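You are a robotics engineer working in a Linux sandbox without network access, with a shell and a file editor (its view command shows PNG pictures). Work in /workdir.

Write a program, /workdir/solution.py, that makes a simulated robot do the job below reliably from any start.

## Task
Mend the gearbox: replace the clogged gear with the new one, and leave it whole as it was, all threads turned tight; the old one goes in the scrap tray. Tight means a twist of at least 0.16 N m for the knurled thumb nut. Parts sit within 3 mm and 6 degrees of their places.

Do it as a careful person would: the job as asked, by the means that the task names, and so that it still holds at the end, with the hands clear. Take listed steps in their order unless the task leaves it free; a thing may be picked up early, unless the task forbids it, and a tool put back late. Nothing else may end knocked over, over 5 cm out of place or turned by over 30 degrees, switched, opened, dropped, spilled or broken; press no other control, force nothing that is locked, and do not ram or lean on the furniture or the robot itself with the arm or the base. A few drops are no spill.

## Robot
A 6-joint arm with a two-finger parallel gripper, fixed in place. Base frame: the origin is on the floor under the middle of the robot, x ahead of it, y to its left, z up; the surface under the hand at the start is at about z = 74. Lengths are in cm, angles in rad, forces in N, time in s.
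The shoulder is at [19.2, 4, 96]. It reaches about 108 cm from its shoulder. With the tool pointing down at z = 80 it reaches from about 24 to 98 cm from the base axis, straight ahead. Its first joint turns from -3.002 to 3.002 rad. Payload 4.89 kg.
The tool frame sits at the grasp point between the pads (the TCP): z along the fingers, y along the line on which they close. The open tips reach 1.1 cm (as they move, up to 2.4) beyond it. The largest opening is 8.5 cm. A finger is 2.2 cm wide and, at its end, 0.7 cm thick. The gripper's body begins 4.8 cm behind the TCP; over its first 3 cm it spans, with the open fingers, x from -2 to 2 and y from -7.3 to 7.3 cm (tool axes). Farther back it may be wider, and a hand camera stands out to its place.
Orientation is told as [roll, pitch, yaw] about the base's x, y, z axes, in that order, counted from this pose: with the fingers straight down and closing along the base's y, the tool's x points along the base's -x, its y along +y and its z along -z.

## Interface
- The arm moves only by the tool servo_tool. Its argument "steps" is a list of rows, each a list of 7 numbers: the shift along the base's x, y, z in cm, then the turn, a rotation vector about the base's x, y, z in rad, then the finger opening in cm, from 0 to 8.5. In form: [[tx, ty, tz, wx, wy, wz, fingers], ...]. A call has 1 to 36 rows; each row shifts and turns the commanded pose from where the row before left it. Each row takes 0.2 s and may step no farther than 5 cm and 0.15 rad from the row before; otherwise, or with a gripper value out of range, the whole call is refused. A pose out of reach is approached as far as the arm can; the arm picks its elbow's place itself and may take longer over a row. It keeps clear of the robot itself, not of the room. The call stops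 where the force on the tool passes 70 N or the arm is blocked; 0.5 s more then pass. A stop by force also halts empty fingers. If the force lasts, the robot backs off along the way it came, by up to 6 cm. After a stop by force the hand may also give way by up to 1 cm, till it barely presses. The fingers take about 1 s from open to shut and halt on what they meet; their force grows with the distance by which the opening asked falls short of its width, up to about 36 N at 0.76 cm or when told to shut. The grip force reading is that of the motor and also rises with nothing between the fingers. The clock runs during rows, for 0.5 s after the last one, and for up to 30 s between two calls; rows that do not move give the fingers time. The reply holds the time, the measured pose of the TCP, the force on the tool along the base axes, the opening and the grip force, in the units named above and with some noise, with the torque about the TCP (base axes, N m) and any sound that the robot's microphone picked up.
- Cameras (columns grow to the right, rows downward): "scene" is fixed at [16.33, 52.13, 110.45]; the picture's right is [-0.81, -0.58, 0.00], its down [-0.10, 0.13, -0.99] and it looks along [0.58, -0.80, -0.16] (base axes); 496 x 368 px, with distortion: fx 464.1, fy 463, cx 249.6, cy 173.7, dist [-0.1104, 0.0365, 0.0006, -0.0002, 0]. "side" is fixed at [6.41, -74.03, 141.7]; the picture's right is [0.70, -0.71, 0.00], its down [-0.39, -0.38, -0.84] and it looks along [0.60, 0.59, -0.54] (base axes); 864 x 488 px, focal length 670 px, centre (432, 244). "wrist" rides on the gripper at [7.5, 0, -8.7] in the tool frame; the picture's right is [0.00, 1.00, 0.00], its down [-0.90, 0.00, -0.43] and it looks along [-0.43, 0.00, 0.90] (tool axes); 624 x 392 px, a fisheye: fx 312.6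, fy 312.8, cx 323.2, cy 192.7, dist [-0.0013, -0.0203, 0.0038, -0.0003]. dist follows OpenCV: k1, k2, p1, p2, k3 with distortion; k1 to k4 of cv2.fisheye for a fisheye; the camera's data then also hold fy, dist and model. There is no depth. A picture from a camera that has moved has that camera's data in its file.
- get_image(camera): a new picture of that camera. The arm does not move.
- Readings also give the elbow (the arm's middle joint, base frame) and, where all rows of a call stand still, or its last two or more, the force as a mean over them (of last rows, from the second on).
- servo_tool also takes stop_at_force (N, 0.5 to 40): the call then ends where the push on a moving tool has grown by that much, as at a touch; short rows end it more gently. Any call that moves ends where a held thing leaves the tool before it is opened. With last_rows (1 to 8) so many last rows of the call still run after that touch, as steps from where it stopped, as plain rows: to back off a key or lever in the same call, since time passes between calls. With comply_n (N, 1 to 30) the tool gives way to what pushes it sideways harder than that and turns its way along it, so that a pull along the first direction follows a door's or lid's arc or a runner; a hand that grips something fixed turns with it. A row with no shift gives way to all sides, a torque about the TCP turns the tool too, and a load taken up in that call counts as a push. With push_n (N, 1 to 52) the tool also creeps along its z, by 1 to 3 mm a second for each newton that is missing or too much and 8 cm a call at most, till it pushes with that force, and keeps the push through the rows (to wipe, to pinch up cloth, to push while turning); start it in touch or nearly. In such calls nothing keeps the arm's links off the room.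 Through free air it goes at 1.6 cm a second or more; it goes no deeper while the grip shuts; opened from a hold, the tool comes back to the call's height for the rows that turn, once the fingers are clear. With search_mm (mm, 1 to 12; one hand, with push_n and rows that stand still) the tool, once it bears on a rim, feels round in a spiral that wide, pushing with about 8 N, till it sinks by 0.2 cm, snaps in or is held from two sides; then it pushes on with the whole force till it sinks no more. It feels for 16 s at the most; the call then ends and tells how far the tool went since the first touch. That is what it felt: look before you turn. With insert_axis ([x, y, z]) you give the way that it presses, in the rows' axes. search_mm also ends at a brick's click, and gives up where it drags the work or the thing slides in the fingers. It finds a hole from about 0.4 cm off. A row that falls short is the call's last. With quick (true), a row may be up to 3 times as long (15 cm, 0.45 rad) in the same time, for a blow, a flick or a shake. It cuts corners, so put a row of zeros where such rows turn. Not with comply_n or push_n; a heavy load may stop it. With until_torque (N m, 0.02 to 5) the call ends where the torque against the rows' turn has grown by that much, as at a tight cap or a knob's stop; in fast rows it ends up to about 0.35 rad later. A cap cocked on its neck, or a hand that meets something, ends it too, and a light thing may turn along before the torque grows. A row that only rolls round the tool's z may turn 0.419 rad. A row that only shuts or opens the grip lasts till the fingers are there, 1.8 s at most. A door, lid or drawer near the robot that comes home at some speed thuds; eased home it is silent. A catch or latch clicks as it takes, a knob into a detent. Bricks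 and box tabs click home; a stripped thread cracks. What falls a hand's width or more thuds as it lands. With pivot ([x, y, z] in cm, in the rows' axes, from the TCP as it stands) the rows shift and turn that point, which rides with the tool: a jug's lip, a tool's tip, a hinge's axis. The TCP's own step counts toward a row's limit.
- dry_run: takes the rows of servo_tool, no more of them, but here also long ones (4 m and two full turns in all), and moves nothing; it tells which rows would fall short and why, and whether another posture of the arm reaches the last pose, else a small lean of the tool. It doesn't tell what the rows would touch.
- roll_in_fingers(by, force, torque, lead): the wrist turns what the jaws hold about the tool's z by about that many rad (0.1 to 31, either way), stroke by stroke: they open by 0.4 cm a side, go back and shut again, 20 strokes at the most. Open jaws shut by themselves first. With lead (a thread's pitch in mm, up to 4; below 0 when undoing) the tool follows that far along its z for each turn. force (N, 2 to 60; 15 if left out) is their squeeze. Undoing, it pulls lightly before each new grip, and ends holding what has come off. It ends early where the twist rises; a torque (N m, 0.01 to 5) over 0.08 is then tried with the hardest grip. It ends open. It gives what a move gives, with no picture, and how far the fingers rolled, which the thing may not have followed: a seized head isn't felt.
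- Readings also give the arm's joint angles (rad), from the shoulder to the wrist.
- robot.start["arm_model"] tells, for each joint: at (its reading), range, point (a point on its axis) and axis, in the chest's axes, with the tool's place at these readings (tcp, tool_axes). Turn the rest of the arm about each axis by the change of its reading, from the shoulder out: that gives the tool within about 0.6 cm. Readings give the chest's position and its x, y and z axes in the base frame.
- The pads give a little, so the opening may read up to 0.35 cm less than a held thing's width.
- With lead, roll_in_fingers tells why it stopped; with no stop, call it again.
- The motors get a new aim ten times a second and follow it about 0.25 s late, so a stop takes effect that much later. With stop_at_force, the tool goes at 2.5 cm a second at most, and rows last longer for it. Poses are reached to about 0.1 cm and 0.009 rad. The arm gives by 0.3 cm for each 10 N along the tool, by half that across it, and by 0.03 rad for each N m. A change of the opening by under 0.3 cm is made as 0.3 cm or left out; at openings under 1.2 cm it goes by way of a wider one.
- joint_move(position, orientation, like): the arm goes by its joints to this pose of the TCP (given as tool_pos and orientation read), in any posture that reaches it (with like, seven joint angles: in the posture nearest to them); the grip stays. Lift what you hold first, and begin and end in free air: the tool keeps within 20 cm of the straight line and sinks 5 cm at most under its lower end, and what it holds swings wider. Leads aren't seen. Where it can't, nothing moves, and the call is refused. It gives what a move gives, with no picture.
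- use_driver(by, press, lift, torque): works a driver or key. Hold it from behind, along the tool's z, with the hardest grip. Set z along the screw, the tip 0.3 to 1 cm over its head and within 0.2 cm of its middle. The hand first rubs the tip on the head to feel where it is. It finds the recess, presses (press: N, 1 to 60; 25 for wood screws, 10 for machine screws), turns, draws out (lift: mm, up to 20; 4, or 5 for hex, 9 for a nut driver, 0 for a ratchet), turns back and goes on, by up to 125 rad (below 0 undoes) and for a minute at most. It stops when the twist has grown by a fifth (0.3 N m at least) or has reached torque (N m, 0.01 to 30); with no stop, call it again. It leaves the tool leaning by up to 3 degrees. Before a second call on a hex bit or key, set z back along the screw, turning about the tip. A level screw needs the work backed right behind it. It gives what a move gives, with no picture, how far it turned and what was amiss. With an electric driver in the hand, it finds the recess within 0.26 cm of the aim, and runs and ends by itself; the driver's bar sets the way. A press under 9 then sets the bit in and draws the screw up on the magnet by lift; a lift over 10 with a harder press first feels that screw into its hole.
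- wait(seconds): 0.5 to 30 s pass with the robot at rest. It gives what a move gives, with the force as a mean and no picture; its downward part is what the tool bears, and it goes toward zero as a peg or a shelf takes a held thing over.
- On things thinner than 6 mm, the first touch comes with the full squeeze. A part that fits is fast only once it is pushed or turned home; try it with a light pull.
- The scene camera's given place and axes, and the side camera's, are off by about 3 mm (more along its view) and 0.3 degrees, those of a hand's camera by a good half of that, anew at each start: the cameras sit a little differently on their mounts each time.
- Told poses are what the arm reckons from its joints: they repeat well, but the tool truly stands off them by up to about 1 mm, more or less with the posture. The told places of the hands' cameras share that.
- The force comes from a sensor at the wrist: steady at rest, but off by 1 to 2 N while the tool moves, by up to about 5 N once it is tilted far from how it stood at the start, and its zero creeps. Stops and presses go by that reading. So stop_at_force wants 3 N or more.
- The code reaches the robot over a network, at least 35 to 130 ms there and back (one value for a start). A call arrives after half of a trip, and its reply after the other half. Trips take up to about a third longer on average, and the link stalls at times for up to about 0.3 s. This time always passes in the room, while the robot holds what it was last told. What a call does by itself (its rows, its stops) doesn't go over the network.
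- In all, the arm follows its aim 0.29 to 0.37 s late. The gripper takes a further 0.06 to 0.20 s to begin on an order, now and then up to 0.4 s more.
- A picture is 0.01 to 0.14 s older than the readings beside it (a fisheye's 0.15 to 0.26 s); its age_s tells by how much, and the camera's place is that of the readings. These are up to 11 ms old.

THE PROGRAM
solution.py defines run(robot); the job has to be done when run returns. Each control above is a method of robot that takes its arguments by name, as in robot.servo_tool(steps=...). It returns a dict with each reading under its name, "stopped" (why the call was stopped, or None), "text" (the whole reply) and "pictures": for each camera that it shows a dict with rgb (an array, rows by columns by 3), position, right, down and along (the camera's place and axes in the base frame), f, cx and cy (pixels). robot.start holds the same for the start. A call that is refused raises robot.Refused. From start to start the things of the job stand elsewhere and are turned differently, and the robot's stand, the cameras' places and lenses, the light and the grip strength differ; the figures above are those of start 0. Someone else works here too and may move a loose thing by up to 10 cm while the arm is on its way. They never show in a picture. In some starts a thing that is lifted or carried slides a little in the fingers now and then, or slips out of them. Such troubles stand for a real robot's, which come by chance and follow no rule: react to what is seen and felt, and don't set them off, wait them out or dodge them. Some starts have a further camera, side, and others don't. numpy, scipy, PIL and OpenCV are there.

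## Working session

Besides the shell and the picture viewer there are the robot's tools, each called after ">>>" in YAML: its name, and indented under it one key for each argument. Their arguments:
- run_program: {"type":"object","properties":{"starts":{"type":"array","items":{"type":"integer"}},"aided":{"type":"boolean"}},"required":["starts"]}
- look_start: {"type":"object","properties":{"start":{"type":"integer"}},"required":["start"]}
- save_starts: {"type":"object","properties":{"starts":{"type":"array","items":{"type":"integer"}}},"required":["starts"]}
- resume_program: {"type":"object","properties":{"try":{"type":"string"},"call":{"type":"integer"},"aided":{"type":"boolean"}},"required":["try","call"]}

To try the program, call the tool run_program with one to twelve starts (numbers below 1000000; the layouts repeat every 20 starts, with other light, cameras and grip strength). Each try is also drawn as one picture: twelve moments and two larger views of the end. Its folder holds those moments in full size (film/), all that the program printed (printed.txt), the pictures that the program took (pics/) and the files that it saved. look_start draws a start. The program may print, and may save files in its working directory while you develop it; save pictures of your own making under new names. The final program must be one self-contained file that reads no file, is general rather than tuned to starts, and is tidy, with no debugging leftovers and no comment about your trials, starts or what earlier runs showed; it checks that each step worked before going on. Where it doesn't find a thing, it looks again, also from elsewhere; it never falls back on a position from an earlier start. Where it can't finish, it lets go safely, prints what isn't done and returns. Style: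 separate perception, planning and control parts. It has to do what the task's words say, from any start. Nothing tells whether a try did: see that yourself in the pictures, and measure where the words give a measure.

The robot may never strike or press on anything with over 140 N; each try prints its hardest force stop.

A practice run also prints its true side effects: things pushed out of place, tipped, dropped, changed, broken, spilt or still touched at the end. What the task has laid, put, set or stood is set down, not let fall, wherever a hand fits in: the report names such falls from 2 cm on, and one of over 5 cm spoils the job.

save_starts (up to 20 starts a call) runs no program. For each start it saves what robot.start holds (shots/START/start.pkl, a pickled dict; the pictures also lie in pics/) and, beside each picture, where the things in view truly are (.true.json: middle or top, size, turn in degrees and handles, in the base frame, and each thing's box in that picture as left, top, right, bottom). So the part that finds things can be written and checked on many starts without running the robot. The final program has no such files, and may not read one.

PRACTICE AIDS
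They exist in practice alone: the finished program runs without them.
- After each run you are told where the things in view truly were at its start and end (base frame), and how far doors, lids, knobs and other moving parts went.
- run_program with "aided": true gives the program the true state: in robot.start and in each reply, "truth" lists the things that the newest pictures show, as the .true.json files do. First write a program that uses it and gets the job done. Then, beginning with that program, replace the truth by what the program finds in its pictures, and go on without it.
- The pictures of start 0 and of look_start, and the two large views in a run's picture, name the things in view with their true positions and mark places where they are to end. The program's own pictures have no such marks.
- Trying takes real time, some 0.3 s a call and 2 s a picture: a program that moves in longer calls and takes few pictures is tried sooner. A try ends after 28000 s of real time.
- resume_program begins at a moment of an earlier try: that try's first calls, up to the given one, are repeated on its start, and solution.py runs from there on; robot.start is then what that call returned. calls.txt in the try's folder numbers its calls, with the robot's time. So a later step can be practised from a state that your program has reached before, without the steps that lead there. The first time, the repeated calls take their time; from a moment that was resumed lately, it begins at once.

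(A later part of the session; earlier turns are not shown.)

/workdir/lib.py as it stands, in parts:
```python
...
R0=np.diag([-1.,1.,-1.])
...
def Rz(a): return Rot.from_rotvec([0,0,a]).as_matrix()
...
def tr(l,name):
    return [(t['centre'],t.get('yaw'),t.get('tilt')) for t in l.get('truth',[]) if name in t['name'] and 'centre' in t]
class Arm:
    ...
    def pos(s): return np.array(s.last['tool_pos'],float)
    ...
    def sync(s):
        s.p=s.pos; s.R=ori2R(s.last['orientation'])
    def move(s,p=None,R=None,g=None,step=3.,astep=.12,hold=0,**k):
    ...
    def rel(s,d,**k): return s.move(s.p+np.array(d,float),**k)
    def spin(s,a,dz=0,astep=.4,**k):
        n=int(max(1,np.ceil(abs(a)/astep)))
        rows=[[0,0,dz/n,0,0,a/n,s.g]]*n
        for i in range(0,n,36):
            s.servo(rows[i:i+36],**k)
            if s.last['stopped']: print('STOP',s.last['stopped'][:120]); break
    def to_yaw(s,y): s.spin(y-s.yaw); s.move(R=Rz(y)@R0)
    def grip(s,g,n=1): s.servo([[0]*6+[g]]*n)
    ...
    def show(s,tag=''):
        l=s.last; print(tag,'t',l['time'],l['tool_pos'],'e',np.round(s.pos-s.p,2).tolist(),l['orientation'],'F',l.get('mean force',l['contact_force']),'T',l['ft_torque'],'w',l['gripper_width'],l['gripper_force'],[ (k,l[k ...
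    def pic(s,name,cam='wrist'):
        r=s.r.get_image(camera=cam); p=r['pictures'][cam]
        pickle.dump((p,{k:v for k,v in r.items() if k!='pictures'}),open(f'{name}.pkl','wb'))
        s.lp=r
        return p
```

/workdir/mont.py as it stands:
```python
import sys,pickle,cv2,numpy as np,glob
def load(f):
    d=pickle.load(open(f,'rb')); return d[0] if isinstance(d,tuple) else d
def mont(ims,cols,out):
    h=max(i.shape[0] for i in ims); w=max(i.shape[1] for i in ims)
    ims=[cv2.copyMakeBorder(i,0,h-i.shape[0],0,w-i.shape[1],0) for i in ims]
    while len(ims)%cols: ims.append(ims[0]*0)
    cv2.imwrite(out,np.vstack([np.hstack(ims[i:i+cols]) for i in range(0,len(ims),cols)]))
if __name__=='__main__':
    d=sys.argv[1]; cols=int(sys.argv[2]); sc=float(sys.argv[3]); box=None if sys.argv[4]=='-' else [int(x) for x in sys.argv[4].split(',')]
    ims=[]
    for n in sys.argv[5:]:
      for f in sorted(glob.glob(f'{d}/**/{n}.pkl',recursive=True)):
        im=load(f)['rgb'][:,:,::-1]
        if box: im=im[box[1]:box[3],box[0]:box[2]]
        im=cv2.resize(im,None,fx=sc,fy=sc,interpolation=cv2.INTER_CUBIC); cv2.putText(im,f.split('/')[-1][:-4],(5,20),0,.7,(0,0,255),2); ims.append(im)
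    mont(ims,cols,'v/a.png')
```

>>> run_program:
  starts: [0]
  aided: true

```text
start 0: the program ran to its end; ended at 167 s after 113 calls; force stops 0; side effects: none; picture: runs/005_start0/film.png
truly, at the start (base frame, cm): new gear middle [63.8, -30.4, 74.7], turned 106.0 degrees; filament guide middle [63.0, -15.7, 80.7], turned -90.0 degrees; large reduction gear middle [63.0, -15.0, 82.4], turned -90.0 degrees; gear cover middle [63.0, -15.0, 82.6], turned -90.0 degrees; bracket fan middle [63.0, -15.0, 84.4], turned -90.0 degrees; knurled thumb nut middle [58.8, -15.0, 85.2], turned -90.0 degrees; knurled thumb nut middle [67.2, -15.0, 85.2], turned -90.0 degrees; clogged gear middle [63.0, -15.0, 80.5], turned -90.0 degrees; scrap tray top [69.0, -45.0, 74.4], turned -90.0 degrees
truly, at the end (base frame, cm): new gear middle [63.8, -30.4, 74.7], turned 106.0 degrees; filament guide middle [63.0, -15.7, 80.7], turned -90.0 degrees; large reduction gear middle [63.0, -15.0, 82.4], turned -90.0 degrees; gear cover middle [63.0, -15.0, 82.6], turned -90.0 degrees; bracket fan middle [63.0, -15.0, 84.4], turned -90.0 degrees; knurled thumb nut middle [48.0, -28.0, 75.2], turned -100.0 degrees; knurled thumb nut middle [67.2, -15.0, 85.4], turned -157.0 degrees; clogged gear middle [63.0, -15.0, 80.5], turned -90.0 degrees; scrap tray top [69.0, -45.0, 74.4], turned -90.0 degrees; leaflet middle [91.9, -10.9, 87.3], turned -99.0 degrees; scrap tray middle [69.0, -45.0, 75.5], turned -90.0 degrees
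, 0.002, -0.005] F [0.4, 0.1, -0.3] T [0.01, 0.06, 0.02] w 2.32 35.8 
[([48.0, -28.0, 75.2], -100.0, 0), ([67.2, -15.0, 85.2], -90.0, 0)]
at t 122.8 [67.19, -14.99, 87.73] e [-0.01, 0.01, -0.02] [-0.002, 0.0, 2.983] F [0.18, -0.25, -0.23] T [0.03, 0.02, 0.02] w 4.0 0.0 
grip t 124.4 [67.2, -14.94, 87.74] e [0.0, 0.06, -0.01] [-0.004, 0.0, 2.976] F [0.43, 1.22, -0.04] T [0.07, 0.03, 0.07] w 2.32 35.3 
  small t 125.3 [67.2, -14.94, 87.74] e [0.0, 0.06, -0.01] [-0.003, 0.0, 3.004] F [1.0, 4.4, -0.4] T [0.08, -0.01, -0.07] w 2.32 35.6 
  small t 126.1 [67.2, -14.94, 87.74] e [0.0, 0.06, -0.01] [-0.004, 0.0, 3.039] F [0.9, 4.6, -0.1] T [0.0, 0.01, -0.07] w 2.32 35.4 
  small t 126.9 [67.2, -14.94, 87.74] e [0.0, 0.06, -0.01] [-0.004, 0.0, 3.063] F [1.1, 4.7, -0.1] T [0.02, 0.02, -0.05] w 2.32 35.8 
  small t 127.8 [67.2, -14.95, 87.74] e [0.0, 0.05, -0.01] [-0.003, -0.002, 3.093] F [0.9, 4.9, -0.1] T [0.0, 0.0, -0.05] w 2.32 35.3 
  small t 128.6 [67.2, -14.95, 87.74] e [0.0, 0.05, -0.01] [-0.003, -0.002, 3.128] F [1.1, 4.5, 0.3] T [0.08, -0.01, -0.04] w 2.32 35.7 
  small t 129.6 [67.2, -14.95, 87.74] e [0.0, 0.05, -0.01] [-0.004, 0.0, -3.131] F [1.2, 4.3, 0.1] T [0.08, 0.03, -0.04] w 2.32 36.0 
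turned t 134.1 [67.21, -14.93, 87.82] e [0.01, 0.07, -0.0] [0.003, -0.007, 2.398] F [1.35, 4.56, -0.57] T [0.02, 0.05, -0.02] w 2.37 36.2 
pull t 135.5 [67.21, -14.93, 87.82] e [0.01, 0.07, -0.2] [0.003, -0.007, 2.398] F [2.37, 4.18, -4.2] T [0.06, 0.0, -0.03] w 2.37 36.2 
[([48.0, -28.0, 75.2], -100.0, 0), ([67.2, -15.0, 85.3], -123.0, 0)]
grip t 143.1 [67.21, -14.95, 87.89] e [0.01, 0.05, 0.07] [-0.004, -0.002, 2.981] F [0.5, 2.1, 0.01] T [0.07, 0.03, 0.0] w 2.37 35.6 
turned t 147.8 [67.21, -14.94, 87.95] e [0.01, 0.06, 0.05] [0.002, -0.005, 2.4] F [0.17, 3.85, 2.02] T [0.03, 0.05, 0.02] w 2.37 35.8 
pull t 149.3 [67.21, -14.94, 87.95] e [0.01, 0.06, -0.15] [0.002, -0.005, 2.4] F [1.1, 3.39, -2.37] T [0.03, 0.0, 0.02] w 2.37 35.8 
[([48.0, -28.0, 75.2], -100.0, 0), ([67.2, -15.0, 85.4], -157.0, 0)]
STOP stopped in row 8: the held thing left the tool; the commanded pose is 
up t 151.3 [67.15, -15.02, 90.27] e [0.0, 0.0, 0.0] [0.002, -0.005, 2.4] F [-0.5, -0.5, -0.9] T [0.06, -0.09, -0.03] w 0.0 26.8 
[([48.0, -28.0, 75.2], -100.0, 0), ([67.2, -15.0, 85.4], -157.0, 0)]
down t 161.7 [47.95, -22.05, 77.08] e [-0.05, -0.05, 0.08] [0.0, -0.005, 0.002] F [0.0, -0.3, -0.3] T [0.06, 0.0, 0.02] w 0.0 26.2 
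[([48.0, -28.0, 75.2], -100.0, 0), ([67.2, -15.0, 85.4], -157.0, 0)]
```

```bash
cd /workdir; cut -c1-170 runs/005_start0/printed.txt | head -60
```

```text
at t 9.2 [58.79, -14.98, 87.72] e [-0.01, 0.02, -0.03] [-0.003, 0.0, 2.911] F [-0.07, -0.28, -0.43] T [0.05, -0.06, -0.01] w 4.03 0.1 
grip t 10.6 [58.79, -14.95, 87.73] e [-0.01, 0.05, -0.02] [-0.003, 0.0, 2.911] F [0.0, 0.4, 0.34] T [0.06, -0.04, 0.03] w 2.32 36.0 
  small t 11.4 [58.79, -14.95, 87.73] e [-0.01, 0.05, -0.02] [-0.003, 0.0, 2.935] F [0.5, 0.2, 0.2] T [-0.02, 0.03, -0.02] w 2.32 36.1 
  small t 12.2 [58.79, -14.95, 87.73] e [-0.01, 0.05, -0.02] [-0.003, 0.0, 2.969] F [-0.4, 0.0, 0.3] T [0.05, -0.11, -0.06] w 2.32 35.7 
  small t 13.1 [58.79, -14.95, 87.73] e [-0.01, 0.05, -0.02] [-0.003, 0.0, 2.997] F [0.2, 0.7, -0.2] T [0.0, -0.03, -0.06] w 2.32 35.5 
  small t 13.9 [58.79, -14.95, 87.73] e [-0.01, 0.05, -0.02] [-0.004, 0.0, 3.028] F [0.1, 0.1, 0.1] T [0.11, -0.05, -0.05] w 2.32 36.4 
  small t 14.8 [58.79, -14.96, 87.74] e [-0.01, 0.04, -0.01] [-0.003, 0.0, 3.058] F [-0.1, 0.3, -0.2] T [-0.03, 0.0, -0.05] w 2.32 35.7 
  small t 15.7 [58.79, -14.96, 87.74] e [-0.01, 0.04, -0.01] [-0.005, 0.0, 3.087] F [-0.6, -0.2, 0.2] T [-0.06, -0.04, -0.03] w 2.32 35.6 
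turned t 20.2 [58.81, -14.93, 87.79] e [0.01, 0.07, -0.03] [-0.002, 0.002, 2.325] F [0.0, -0.68, -0.12] T [0.04, 0.04, 0.03] w 2.32 35.4 
pull t 21.6 [58.81, -14.93, 87.79] e [0.01, 0.07, -0.23] [-0.002, 0.002, 2.325] F [0.56, -0.85, -5.92] T [0.06, 0.04, 0.02] w 2.32 35.7 
[([58.8, -14.9, 85.3], -124.0, 0), ([67.2, -15.0, 85.2], -90.0, 0)]
grip t 29.0 [58.8, -14.93, 87.81] e [0.0, 0.07, -0.01] [0.003, 0.002, 2.909] F [-0.15, -0.15, -0.07] T [0.07, -0.04, -0.04] w 2.37 35.2 
turned t 33.7 [58.8, -14.94, 87.9] e [0.0, 0.06, 0.0] [0.004, 0.0, 2.332] F [-0.14, -0.68, 0.01] T [0.08, 0.02, 0.05] w 2.37 35.8 
pull t 35.1 [58.8, -14.94, 87.9] e [0.0, 0.06, -0.2] [0.004, 0.0, 2.332] F [0.22, -0.85, -3.0] T [0.07, -0.01, 0.04] w 2.37 36.2 
[([58.8, -14.9, 85.4], -157.0, 0), ([67.2, -15.0, 85.2], -90.0, 0)]
grip t 42.3 [58.83, -14.94, 87.83] e [0.03, 0.06, -0.07] [-0.003, -0.002, 2.915] F [0.57, 0.9, 0.23] T [0.04, 0.03, -0.01] w 2.32 35.9 
turned t 47.0 [58.8, -14.95, 87.91] e [0.0, 0.05, -0.06] [0.0, 0.0, 2.328] F [0.05, -0.33, 2.43] T [0.07, 0.08, -0.02] w 2.32 35.9 
pull t 48.5 [58.8, -14.95, 87.91] e [0.0, 0.05, -0.26] [0.0, 0.0, 2.325] F [0.59, -0.79, -2.91] T [0.05, 0.04, 0.03] w 2.32 35.9 
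[([58.8, -14.9, 85.4], 169.0, 0), ([67.2, -15.0, 85.2], -90.0, 0)]
grip t 55.5 [58.82, -14.95, 87.84] e [0.02, 0.05, -0.13] [-0.002, -0.003, 2.909] F [0.25, 0.31, 0.11] T [0.09, 0.03, -0.03] w 2.37 35.7 
turned t 60.1 [58.84, -14.94, 87.88] e [0.04, 0.06, -0.16] [-0.002, -0.004, 2.332] F [-0.51, -0.38, 2.18] T [0.09, -0.03, -0.02] w 2.37 35.7 
pull t 61.6 [58.84, -14.94, 87.88] e [0.04, 0.06, -0.36] [-0.002, -0.004, 2.328] F [-0.03, -0.8, -3.22] T [0.06, -0.01, 0.02] w 2.37 35.8 
[([58.8, -14.9, 85.5], 135.0, 0), ([67.2, -15.0, 85.2], -90.0, 0)]
grip t 69.0 [58.8, -14.95, 87.82] e [0.0, 0.05, -0.22] [-0.002, -0.004, 2.916] F [0.36, 0.38, 0.01] T [-0.02, 0.0, 0.02] w 2.37 35.7 
turned t 73.7 [58.82, -14.95, 87.88] e [0.02, 0.05, -0.23] [-0.002, 0.0, 2.325] F [-0.5, -0.13, 2.22] T [0.01, -0.06, 0.01] w 2.32 35.9 
pull t 75.1 [58.82, -14.95, 87.88] e [0.02, 0.05, -0.43] [-0.002, -0.002, 2.319] F [0.03, -0.53, -3.12] T [0.04, -0.04, 0.02] w 2.32 35.8 
[([58.8, -15.0, 85.6], 100.0, 0), ([67.2, -15.0, 85.2], -90.0, 0)]
grip t 82.5 [58.85, -14.92, 87.8] e [0.05, 0.08, -0.31] [-0.002, -0.002, 2.91] F [0.09, 0.02, -0.51] T [0.11, -0.02, 0.0] w 2.37 35.4 
turned t 87.2 [58.83, -14.96, 87.88] e [0.03, 0.04, -0.31] [0.0, 0.0, 2.33] F [-0.05, -0.45, -0.58] T [0.02, -0.03, 0.01] w 2.37 35.9 
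pull t 88.7 [58.83, -14.96, 87.88] e [0.03, 0.04, -0.51] [0.0, 0.0, 2.33] F [0.2, -0.84, -5.66] T [0.09, -0.05, 0.01] w 2.37 35.2 
[([58.8, -14.9, 85.7], 67.0, 0), ([67.2, -15.0, 85.2], -90.0, 0)]
grip t 95.9 [58.83, -14.96, 87.83] e [0.03, 0.04, -0.36] [-0.003, 0.001, 2.907] F [0.01, 0.64, 0.15] T [0.03, -0.02, 0.01] w 2.32 35.5 
turned t 100.5 [58.82, -14.95, 87.88] e [0.02, 0.05, -0.38] [0.002, 0.002, 2.326] F [0.18, -0.46, -0.42] T [0.04, 0.01, -0.01] w 2.32 35.3 
pull t 102.0 [58.8, -14.93, 88.06] e [0.0, 0.07, -0.4] [0.002, 0.002, 2.326] F [0.16, -0.44, -0.51] T [0.03, 0.05, -0.02] w 2.32 35.5 
[([58.8, -14.9, 85.9], 34.0, 0), ([67.2, -15.0, 85.2], -90.0, 0)]
up t 104.7 [58.83, -14.97, 91.05] e [0.03, 0.03, -0.41] [0.002, 0.002, 2.326] F [-0.3, -0.3, -0.8] T [0.03, -0.05, -0.01] w 2.32 36.1 
[([58.8, -15.0, 88.9], 34.0, 0), ([67.2, -15.0, 85.2], -90.0, 0)]
STOP stopped in row 10: the force on the tool changed by as much as was ask
down t 113.7 [47.98, -28.02, 77.41] e [0.0, 0.0, 0.0] [-0.002, 0.002, -0.005] F [0.4, 0.1, -0.3] T [0.01, 0.06, 0.02] w 2.32 35.8 
[([48.0, -28.0, 75.2], -100.0, 0), ([67.2, -15.0, 85.2], -90.0, 0)]
at t 122.8 [67.19, -14.99, 87.73] e [-0.01, 0.01, -0.02] [-0.002, 0.0, 2.983] F [0.18, -0.25, -0.23] T [0.03, 0.02, 0.02] w 4.0 0.0 
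grip t 124.4 [67.2, -14.94, 87.74] e [0.0, 0.06, -0.01] [-0.004, 0.0, 2.976] F [0.43, 1.22, -0.04] T [0.07, 0.03, 0.07] w 2.32 35.3 
  small t 125.3 [67.2, -14.94, 87.74] e [0.0, 0.06, -0.01] [-0.003, 0.0, 3.004] F [1.0, 4.4, -0.4] T [0.08, -0.01, -0.07] w 2.32 35.6 
  small t 126.1 [67.2, -14.94, 87.74] e [0.0, 0.06, -0.01] [-0.004, 0.0, 3.039] F [0.9, 4.6, -0.1] T [0.0, 0.01, -0.07] w 2.32 35.4 
  small t 126.9 [67.2, -14.94, 87.74] e [0.0, 0.06, -0.01] [-0.004, 0.0, 3.063] F [1.1, 4.7, -0.1] T [0.02, 0.02, -0.05] w 2.32 35.8 
  small t 127.8 [67.2, -14.95, 87.74] e [0.0, 0.05, -0.01] [-0.003, -0.002, 3.093] F [0.9, 4.9, -0.1] T [0.0, 0.0, -0.05] w 2.32 35.3 
  small t 128.6 [67.2, -14.95, 87.74] e [0.0, 0.05, -0.01] [-0.003, -0.002, 3.128] F [1.1, 4.5, 0.3] T [0.08, -0.01, -0.04] w 2.32 35.7 
  small t 129.6 [67.2, -14.95, 87.74] e [0.0, 0.05, -0.01] [-0.004, 0.0, -3.131] F [1.2, 4.3, 0.1] T [0.08, 0.03, -0.04] w 2.32 36.0 
turned t 134.1 [67.21, -14.93, 87.82] e [0.01, 0.07, -0.0] [0.003, -0.007, 2.398] F [1.35, 4.56, -0.57] T [0.02, 0.05, -0.02] w 2.37 36.2 
pull t 135.5 [67.21, -14.93, 87.82] e [0.01, 0.07, -0.2] [0.003, -0.007, 2.398] F [2.37, 4.18, -4.2] T [0.06, 0.0, -0.03] w 2.37 36.2 
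[([48.0, -28.0, 75.2], -100.0, 0), ([67.2, -15.0, 85.3], -123.0, 0)]
grip t 143.1 [67.21, -14.95, 87.89] e [0.01, 0.05, 0.07] [-0.004, -0.002, 2.981] F [0.5, 2.1, 0.01] T [0.07, 0.03, 0.0] w 2.37 35.6 
turned t 147.8 [67.21, -14.94, 87.95] e [0.01, 0.06, 0.05] [0.002, -0.005, 2.4] F [0.17, 3.85, 2.02] T [0.03, 0.05, 0.02] w 2.37 35.8 
pull t 149.3 [67.21, -14.94, 87.95] e [0.01, 0.06, -0.15] [0.002, -0.005, 2.4] F [1.1, 3.39, -2.37] T [0.03, 0.0, 0.02] w 2.37 35.8 
[([48.0, -28.0, 75.2], -100.0, 0), ([67.2, -15.0, 85.4], -157.0, 0)]
STOP stopped in row 8: the held thing left the tool; the commanded pose is 
up t 151.3 [67.15, -15.02, 90.27] e [0.0, 0.0, 0.0] [0.002, -0.005, 2.4] F [-0.5, -0.5, -0.9] T [0.06, -0.09, -0.03] w 0.0 26.8 
[([48.0, -28.0, 75.2], -100.0, 0), ([67.2, -15.0, 85.4], -157.0, 0)]
down t 161.7 [47.95, -22.05, 77.08] e [-0.05, -0.05, 0.08] [0.0, -0.005, 0.002] F [0.0, -0.3, -0.3] T [0.06, 0.0, 0.02] w 0.0 26.2 
[([48.0, -28.0, 75.2], -100.0, 0), ([67.2, -15.0, 85.4], -157.0, 0)]
```

```bash
cd /workdir; awk '$2>110 && $2<124' runs/005_start0/calls.txt; cat > body.py <<'E'
def unscrew(a,P,tag):
    a.move(P+[0,0,92],R0,g=4)
    a.spin(a.q6-2.85); a.move(P+[0,0,87.75],hold=2); a.show('at')
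    for i in range(14):
        a.grip(0,1)
        a.spin(a.q6+2.85,dz=0.1*5.7/6.283)
        if i>=5:
            z=a.pos[2]
            a.rel([0,0,.25],hold=3); a.show('pull')
            if a.pos[2]>z+.15: break
            a.rel([0,0,-.25])
        a.grip(3.5); a.sync(); a.spin(a.q6-2.85,dz=87.75+.09*(i+1)-a.pos[2])
    a.rel([0,0,3],step=.3); a.show('up')
def survey(a,C,z,tag):
    C=np.array(list(C)+[0.])
    a.move(C+[0,0,z+6],g=8.5)
    for i,y in enumerate([0,np.pi/2,np.pi,-np.pi/2]):
        if i==3: a.to_yaw(0)
        if i==2: y=a.yaw+a.q6+2.9
        a.to_yaw(y); a.move(C+[0,0,z+2.5],hold=2); a.pic(f'{tag}_{i}a')
        a.move(C+Rz(y)@[-4,0,z+1.5],hold=2); a.pic(f'{tag}_{i}b')
        a.move(C+[0,0,z+4])
    a.to_yaw(0); a.move(C+[7.5,0,z+1.5],hold=2); a.pic(f'{tag}_top'); a.move(C+[0,0,z+4])
def run(robot):
    a=Arm(robot); a.g=4
    G=np.array([63.,-15,0])
    a.move([48,-28,92],R0)
    for k,(dx,park) in enumerate([(4.2,[48,-22])]):
        unscrew(a,G+[dx,0,0],f'n{k}_')
        a.to_yaw(0); a.pic(f'n{k}held'); a.sync()
        a.move(park+[a.p[2]]); a.move(park+[78.5],hold=1); a.pic(f'n{k}low')
        a.move(park+[77],step=.1,stop_at_force=3); a.show('down'); a.grip(4); a.pic(f'n{k}put'); a.move(park+[92]); print(tr(a.lp,'nut'))
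    survey(a,G[:2],86,'fan')
    a.move(G+[0,0,90],R0,g=5.5); a.move(G+[0,0,86.2],hold=2); a.show('at fan'); a.pic('fan_at'); a.grip(0); a.show('grip'); a.pic('fan_grip')
    a.rel([0,0,4],step=.3); a.show('up'); a.pic('fan_held');print(tr(a.lp,'fan'))
    a.move([48,-12,a.p[2]]); a.move([48,-12,78],hold=2); a.pic('fan_low'); a.move([48,-12,75],step=.1,stop_at_force=3); a.show('down'); a.grip(5.5); a.pic('fan_put'); a.rel([0,0,6],hold=2); a.pic('fan_left'); print(tr(a.lp,'fan'))
    a.move([48,-12,92])
    survey(a,G[:2],85,'cover')
E
cat lib.py body.py > solution.py
```

```text
70 111.1 s servo_tool
71 111.2 s get_image
72 113.7 s servo_tool
73 114.9 s servo_tool
74 114.9 s get_image
75 116.6 s servo_tool
76 116.7 s get_image
77 118.9 s servo_tool
78 121.4 s servo_tool
79 122.8 s servo_tool
```

>>> resume_program:
  try: "runs/005_start0"
  call: 76
  aided: true

```text
start 0: the program ran to its end; ended at 296 s after 132 calls; force stops 0; side effects: none; picture: runs/006_start0/film.png
truly, at the start (base frame, cm): new gear middle [63.8, -30.4, 74.7], turned 106.0 degrees; filament guide middle [63.0, -15.7, 80.7], turned -90.0 degrees; large reduction gear middle [63.0, -15.0, 82.4], turned -90.0 degrees; gear cover middle [63.0, -15.0, 82.6], turned -90.0 degrees; bracket fan middle [63.0, -15.0, 84.4], turned -90.0 degrees; knurled thumb nut middle [58.8, -15.0, 85.2], turned -90.0 degrees; knurled thumb nut middle [67.2, -15.0, 85.2], turned -90.0 degrees; clogged gear middle [63.0, -15.0, 80.5], turned -90.0 degrees; scrap tray top [69.0, -45.0, 74.4], turned -90.0 degrees
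truly, at the end (base frame, cm): new gear middle [63.8, -30.4, 74.7], turned 106.0 degrees; filament guide middle [63.0, -15.7, 80.7], turned -90.0 degrees; large reduction gear middle [63.0, -15.0, 82.4], turned -90.0 degrees; gear cover middle [63.0, -15.0, 82.6], turned -90.0 degrees; bracket fan middle [48.0, -11.9, 74.7], turned -90.0 degrees; knurled thumb nut middle [48.0, -28.0, 75.2], turned -100.0 degrees; knurled thumb nut middle [48.0, -22.0, 75.2], turned -99.0 degrees; clogged gear middle [63.0, -15.0, 80.5], turned -90.0 degrees; scrap tray top [69.0, -45.0, 74.4], turned -90.0 degrees; leaflet middle [91.9, -10.9, 87.3], turned -99.0 degrees; scrap tray middle [69.0, -45.0, 75.5], turned -90.0 degrees
at t 123.6 [67.25, -15.01, 87.7] e [0.05, -0.01, -0.05] [0.005, -0.002, 2.979] F [0.02, -0.34, -0.51] T [0.05, -0.05, 0.0] w 4.0 0.1 
pull t 180.6 [67.22, -14.96, 88.24] e [0.07, 0.05, -0.3] [0.004, -0.003, 2.395] F [2.64, 3.17, -6.95] T [0.01, 0.05, -0.03] w 2.37 36.2 
pull t 193.4 [67.22, -15.01, 88.64] e [0.0, -0.06, 0.01] [0.002, -0.004, 2.391] F [-0.02, -0.5, -0.93] T [0.06, 0.02, 0.0] w 2.32 35.7 
up t 196.1 [67.23, -14.98, 91.67] e [0.01, -0.03, 0.04] [0.002, -0.004, 2.391] F [-0.1, -0.7, -0.9] T [0.11, -0.05, 0.0] w 2.32 35.7 
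STOP stopped in row 6: the force on the tool changed by as much as was aske
down t 204.5 [48.0, -22.03, 78.09] e [0.0, 0.0, 0.0] [0.002, 0.002, 0.007] F [-0.1, -0.1, 0.1] T [0.01, -0.01, -0.02] w 2.32 35.9 
[([48.0, -28.0, 75.2], -100.0, 0), ([48.0, -22.0, 75.2], -99.0, 0)]
at fan t 244.4 [62.96, -14.97, 86.18] e [-0.04, 0.03, -0.02] [-0.002, -0.003, -0.005] F [0.1, -0.43, -0.15] T [0.05, -0.03, 0.02] w 5.47 0.0 
grip t 245.7 [62.96, -14.98, 86.19] e [-0.04, 0.02, -0.01] [-0.002, -0.003, -0.005] F [-0.18, -0.34, 0.44] T [0.05, -0.02, 0.01] w 4.0 35.3 
up t 249.2 [62.97, -14.94, 90.24] e [-0.03, 0.06, 0.04] [-0.002, -0.003, -0.005] F [-0.1, -0.4, -1.4] T [0.03, -0.03, 0.0] w 4.0 36.3 
[([63.0, -15.0, 88.4], -90.0, 0)]
STOP stopped in row 18: the force on the tool changed by as much as was ask
down t 257.3 [47.93, -11.89, 76.51] e [0.0, 0.0, 0.0] [-0.002, -0.003, -0.005] F [-0.5, -0.1, 1.1] T [0.04, -0.05, 0.0] w 4.0 35.7 
[([48.0, -11.9, 74.7], -90.0, 0)]
```

```bash
cd /workdir; d=$(ls -d runs/* | tail -1); echo $d; python3 mont.py $d 4 1.3 140,20,510,330 'fan_[0-3]?' fan_top fan_at fan_held fan_low 'cover_[0-3]?' cover_top fan_left n0held n0put
```

```text
runs/006_start0
```

View /workdir/v/a.png

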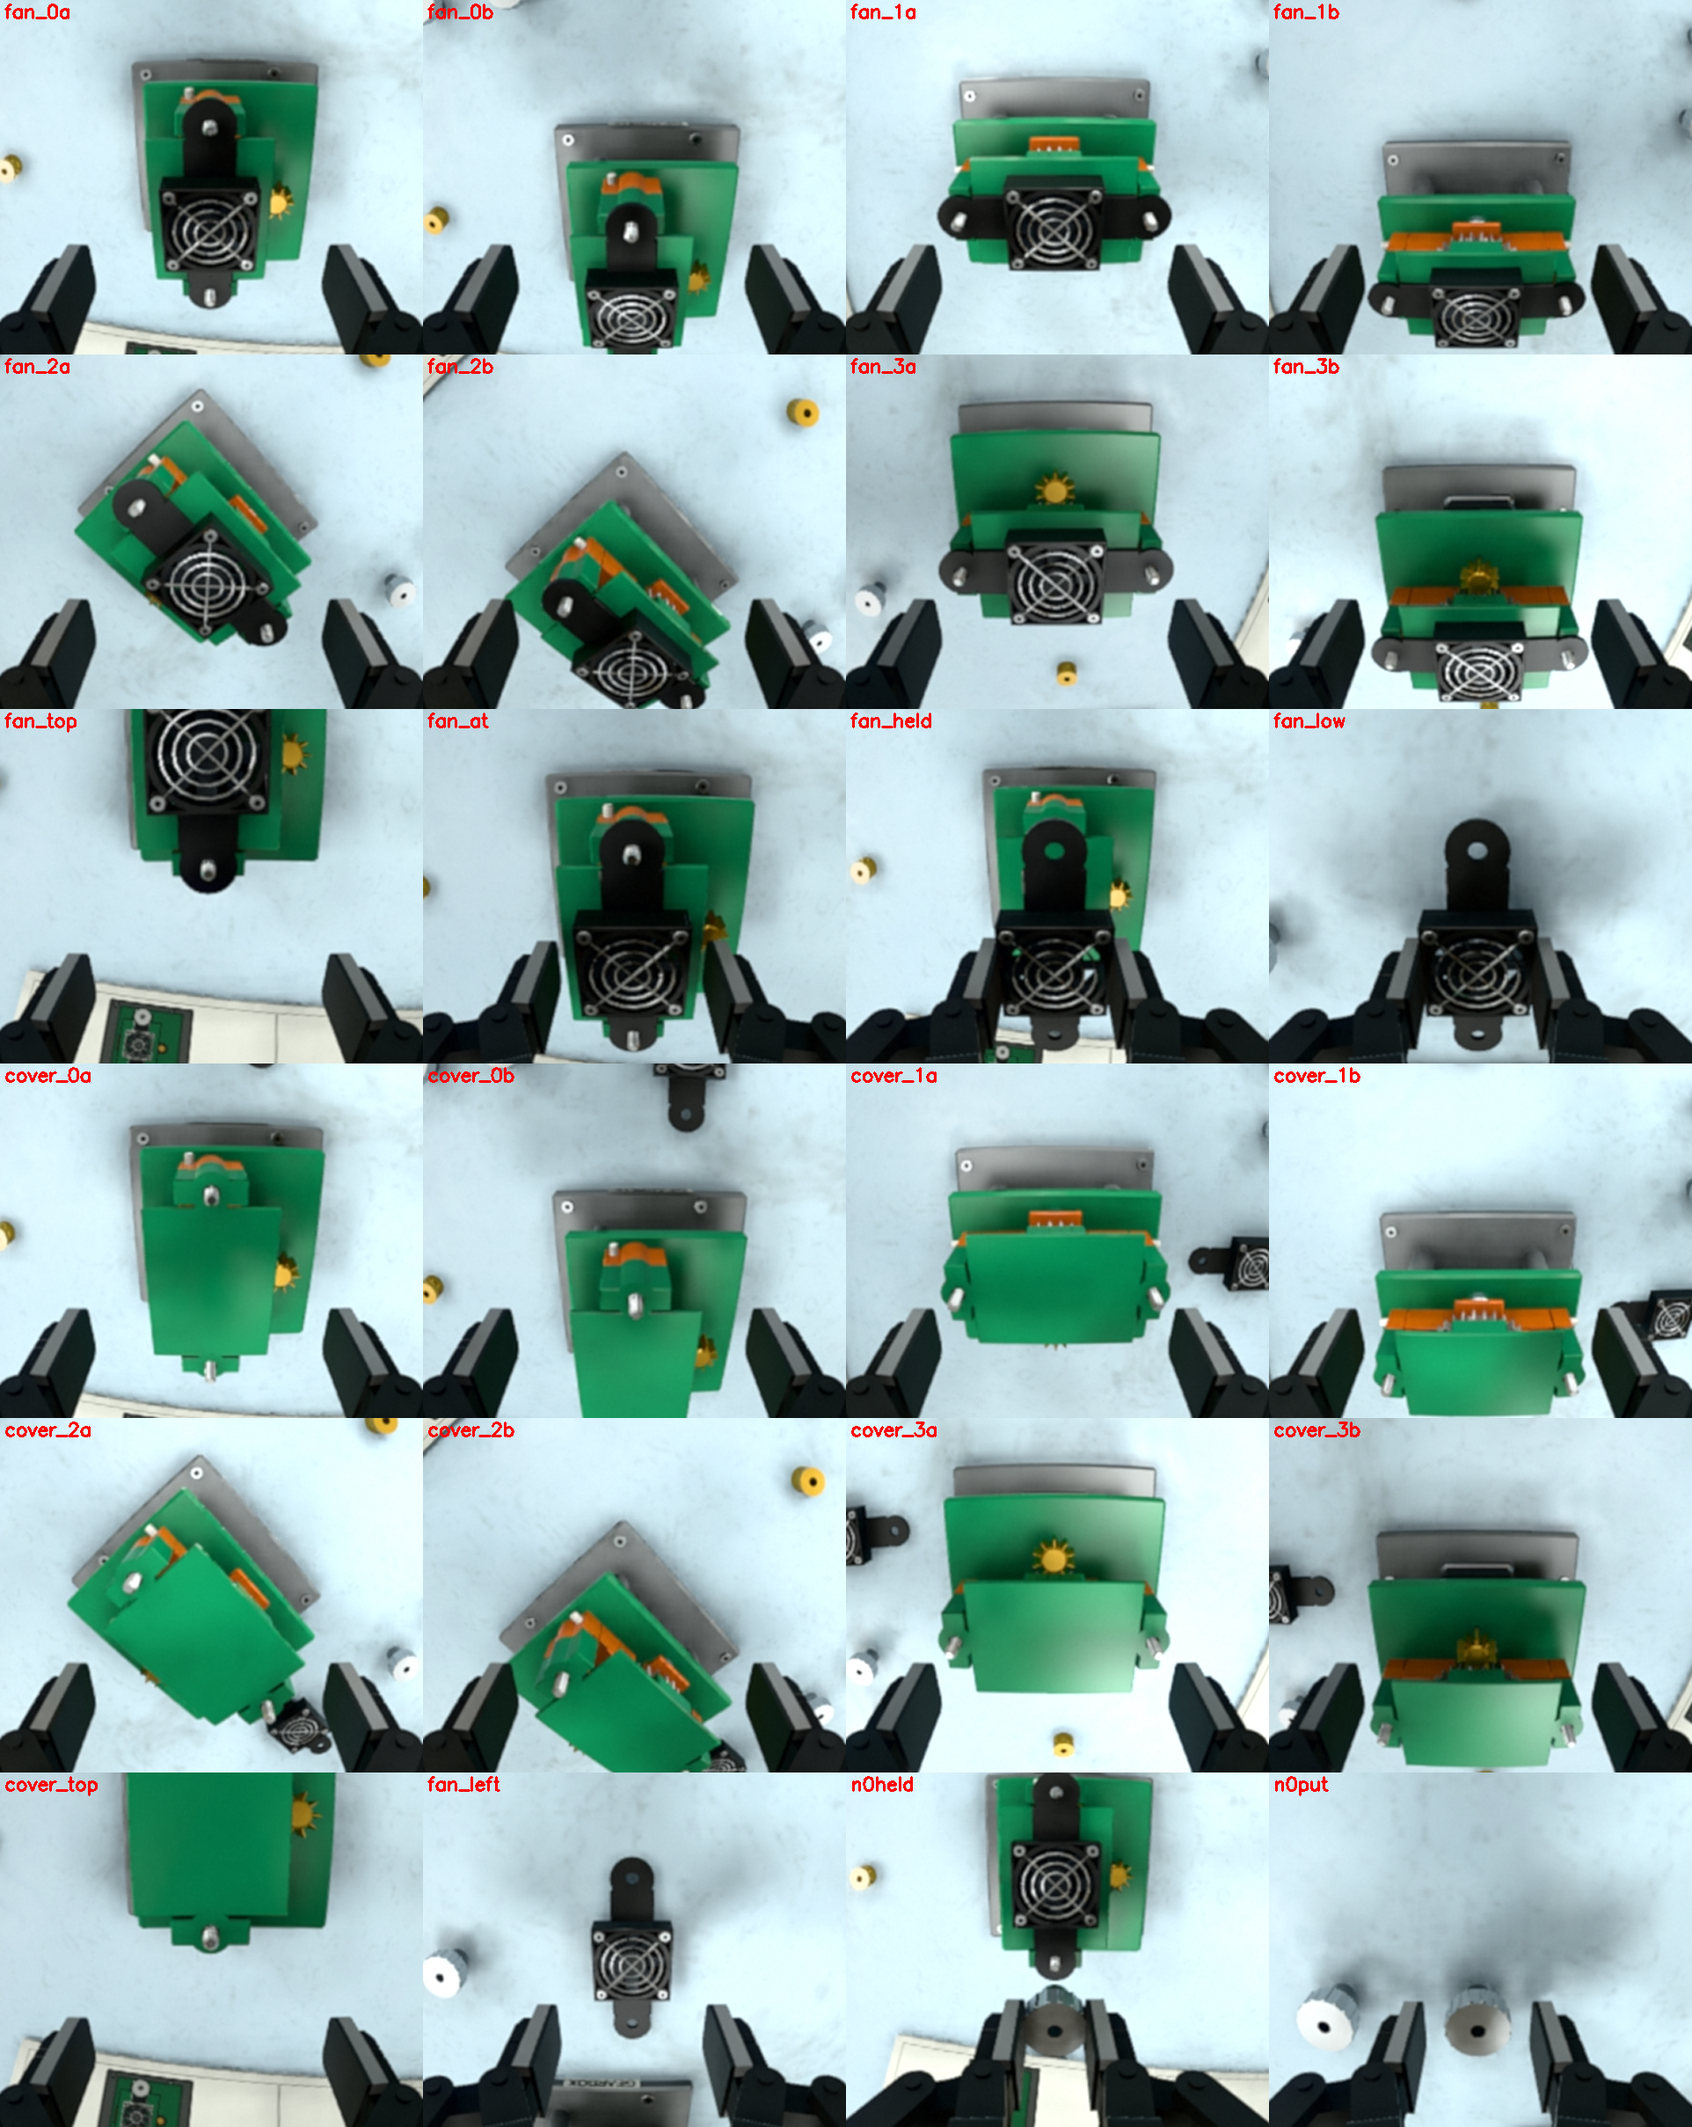

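```bash
cd /workdir; tail -1 runs/006_start0/calls.txt; cat >> lib.py <<'E'
def survey(a,C,z,tag):
    C=np.array(list(C)+[0.])
    a.move(C+[0,0,z+6],g=8.5)
    for i,y in enumerate([0,np.pi/2,-np.pi/2]):
        a.to_yaw(y); a.move(C+[0,0,z+2.5],hold=2); a.pic(f'{tag}_{i}a')
        a.move(C+Rz(y)@[-3,0,z+1.5],hold=2); a.pic(f'{tag}_{i}b')
        a.move(C+[0,0,z+4])
    a.to_yaw(0); a.move(C+[5,0,z+1.5],hold=2); a.pic(f'{tag}_top'); a.move(C+[0,0,z+4])
def take(a,tag,P,g,park,name,yaw=0,g2=0):
    a.move([P[0],P[1],90],Rz(yaw)@R0,g=g); a.move([P[0],P[1],P[2]+1]); a.move(P,step=.3,stop_at_force=4,hold=2); a.show('at '+tag); a.pic(tag+'_at'); a.grip(g2); a.show('grip'); a.pic(tag+'_grip')
    a.rel([0,0,1],step=.15); a.show('up1'); a.move([P[0],P[1],91],step=.5); a.show('up'); a.pic(tag+'_held');print(tr(a.lp,name))
    a.move(list(park)+[a.p[2]]); a.move(list(park)+[79.5],hold=2); a.pic(tag+'_low'); a.move(list(park)+[75],step=.15,stop_at_force=3); a.show('down'); a.grip(g); a.pic(tag+'_put'); a.rel([0,0,4],hold=2); a.pic(tag+'_left'); print(tr(a.lp,name))
    a.move(list(park)+[92])
E
cat > body.py <<'E'
def run(robot):
    a=Arm(robot)
    G=np.array([63.,-15,0])
    take(a,'cover',G+[0,0,84.95],6.5,[48,-1],'cover')
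    survey(a,[48,-1],77,'coverT')
    a.move([48,-1,92])
    survey(a,G[:2],85,'big')
E
cat lib.py body.py > solution.py
```

```text
208 295.6 s servo_tool
```

>>> resume_program:
  try: "runs/006_start0"
  call: 208
  aided: true

```text
start 0: the program ran to its end; ended at 372 s after 73 calls; force stops 0; side effects: none; picture: runs/007_start0/film.png
truly, at the start (base frame, cm): new gear middle [63.8, -30.4, 74.7], turned 106.0 degrees; filament guide middle [63.0, -15.7, 80.7], turned -90.0 degrees; large reduction gear middle [63.0, -15.0, 82.4], turned -90.0 degrees; gear cover middle [63.0, -15.0, 82.6], turned -90.0 degrees; bracket fan middle [63.0, -15.0, 84.4], turned -90.0 degrees; knurled thumb nut middle [58.8, -15.0, 85.2], turned -90.0 degrees; knurled thumb nut middle [67.2, -15.0, 85.2], turned -90.0 degrees; clogged gear middle [63.0, -15.0, 80.5], turned -90.0 degrees; scrap tray top [69.0, -45.0, 74.4], turned -90.0 degrees
truly, at the end (base frame, cm): new gear middle [63.8, -30.4, 74.7], turned 106.0 degrees; filament guide middle [63.0, -15.7, 80.7], turned -90.0 degrees; large reduction gear middle [63.0, -15.0, 82.4], turned -90.0 degrees; gear cover middle [48.0, -1.0, 75.1], turned -90.0 degrees; bracket fan middle [48.0, -11.9, 74.7], turned -90.0 degrees; knurled thumb nut middle [48.0, -28.0, 75.2], turned -100.0 degrees; knurled thumb nut middle [48.0, -22.0, 75.2], turned -102.0 degrees; clogged gear middle [63.0, -15.0, 80.5], turned -90.0 degrees; scrap tray top [69.0, -45.0, 74.4], turned -90.0 degrees; leaflet middle [91.9, -10.9, 87.3], turned -99.0 degrees; scrap tray middle [69.0, -45.0, 75.5], turned -90.0 degrees
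at cover t 301.3 [63.05, -15.0, 84.99] e [0.05, 0.0, 0.04] [-0.002, 0.0, 0.002] F [-0.06, -0.45, -0.06] T [0.11, -0.05, 0.02] w 6.53 0.0 
grip t 303.2 [63.05, -15.0, 85.02] e [0.05, 0.0, 0.07] [0.0, 0.0, 0.002] F [-0.13, -0.31, 0.14] T [0.05, -0.05, 0.02] w 5.41 34.9 
up1 t 305.3 [63.03, -14.99, 86.0] e [0.03, 0.01, 0.05] [-0.002, 0.0, 0.002] F [0.0, -0.2, -0.9] T [0.01, -0.02, -0.02] w 5.41 35.7 
up t 308.1 [63.0, -14.99, 91.07] e [0.0, 0.01, 0.07] [-0.002, 0.0, 0.002] F [-0.2, -0.3, -0.9] T [0.02, -0.03, 0.01] w 5.41 35.6 
[([63.0, -15.0, 88.7], -90.0, 0)]
STOP stopped in row 17: the force on the tool changed by as much as was ask
down t 316.2 [48.07, -1.03, 77.48] e [0.0, 0.0, 0.0] [0.0, 0.0, 0.002] F [-0.3, -0.6, 0.5] T [0.06, -0.07, 0.02] w 5.41 36.0 
[([48.0, -1.0, 75.1], -90.0, 0)]
```

```bash
cd /workdir; d=$(ls -d runs/* | tail -1); echo $d; tail -1 $d/calls.txt; python3 mont.py $d 4 1.2 140,20,510,350 cover_at cover_held cover_low 'coverT_[01]?' coverT_top 'big_*'
```

```text
runs/007_start0
281 372.3 s servo_tool
```

View /workdir/v/a.png

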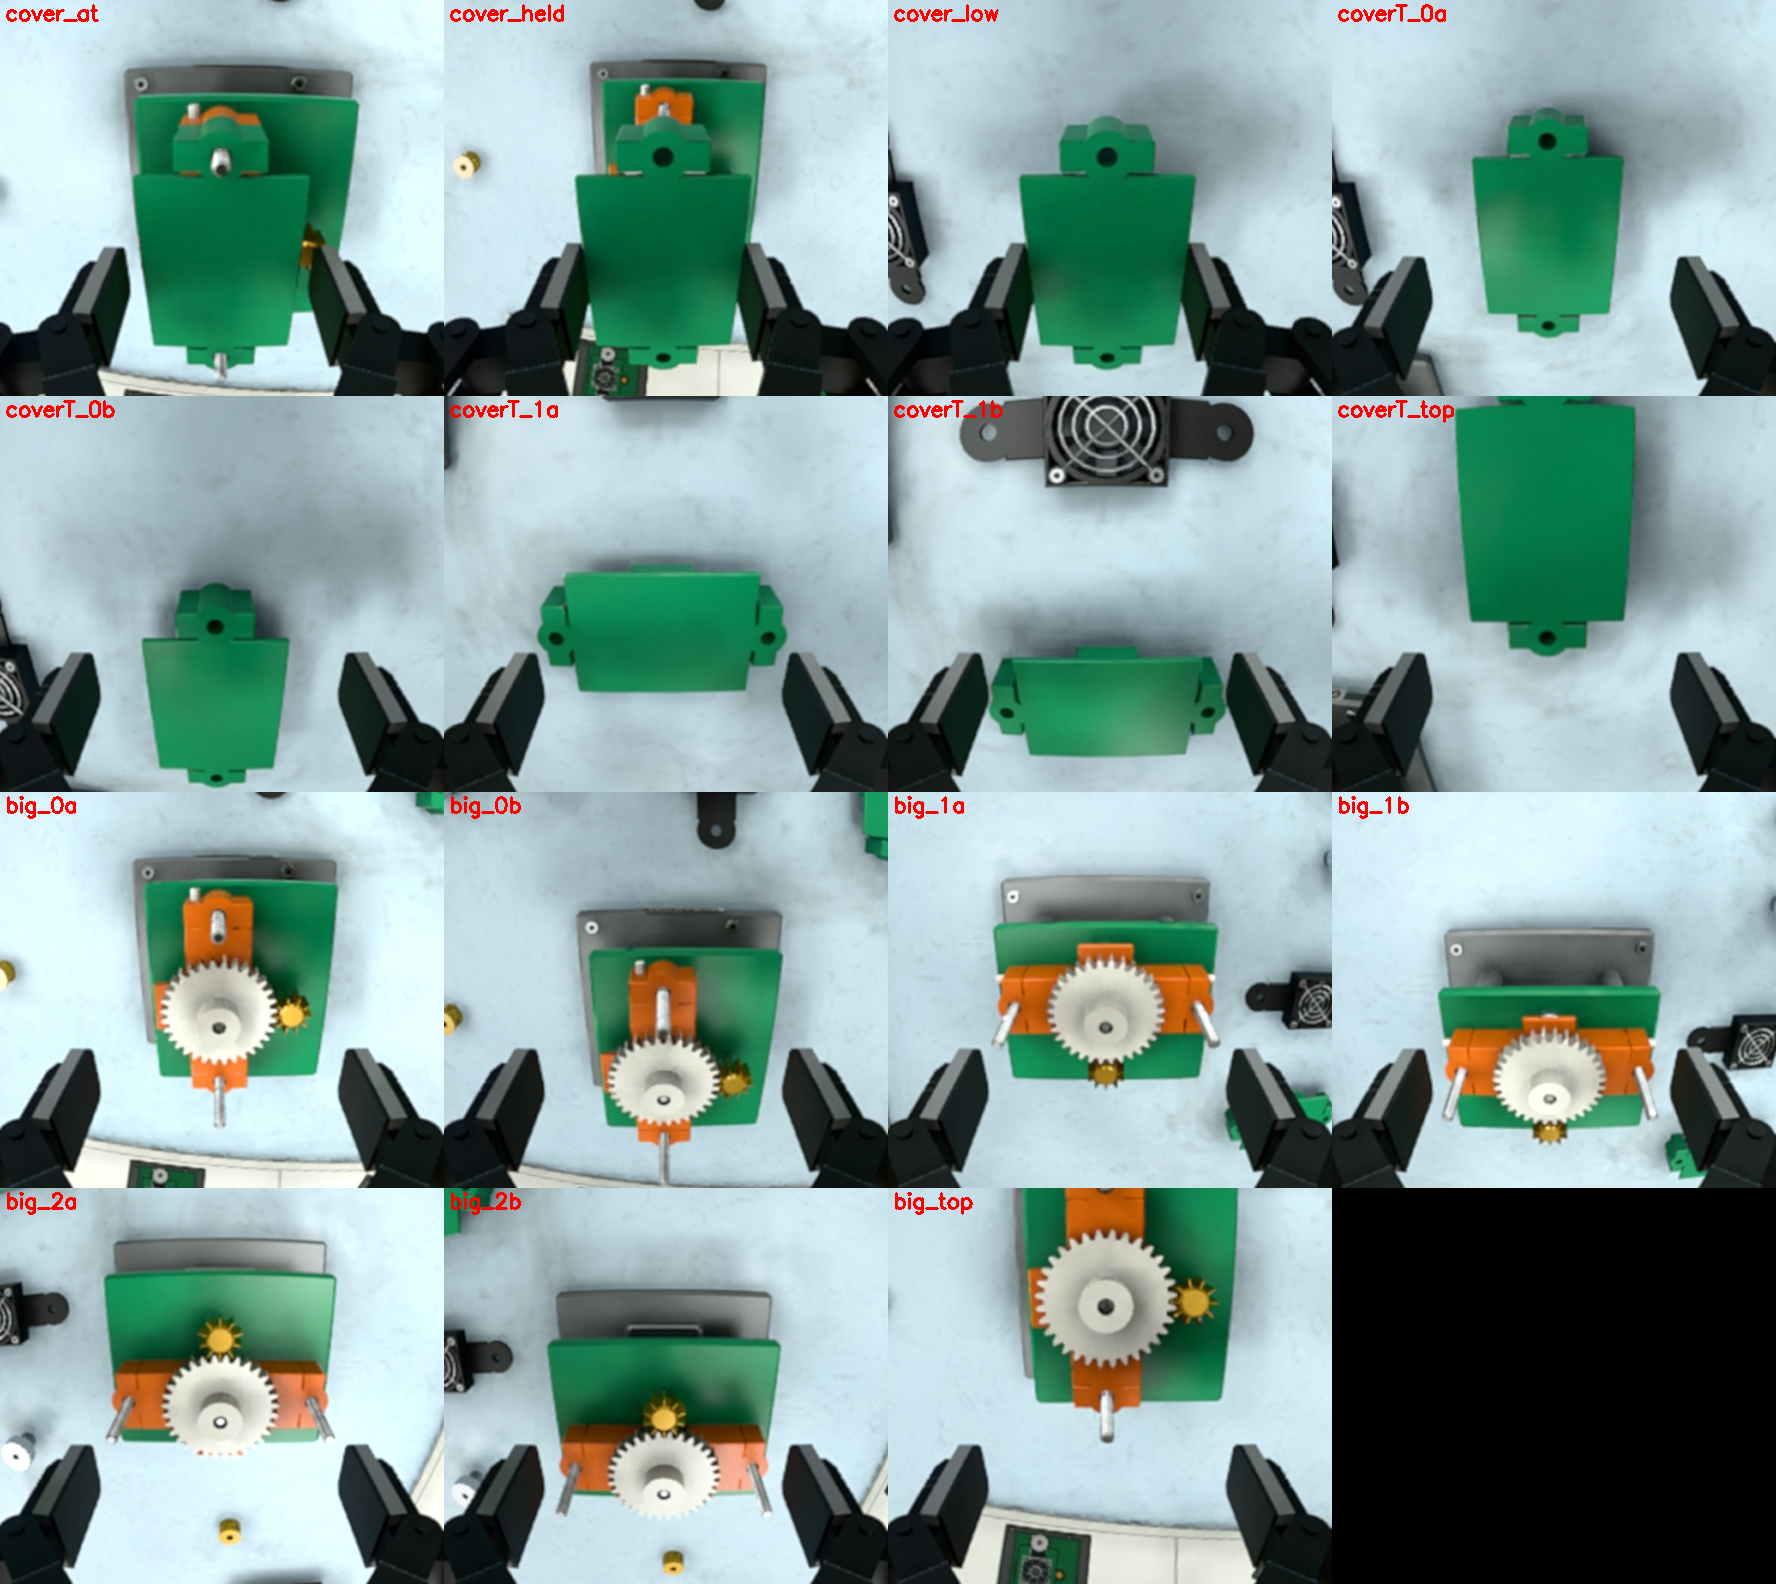

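```bash
cd /workdir; cat > body.py <<'E'
def run(robot):
    a=Arm(robot)
    G=np.array([63.,-15,0])
    take(a,'big',G+[0,0,84.75],3,[48,8],'reduction')
    a.to_yaw(0); a.move([53,8,79],hold=2); a.pic('bigT_top'); a.move([48,8,92])
    survey(a,G[:2],85,'guide')
E
cat lib.py body.py > solution.py
```

```text
(no output)
```

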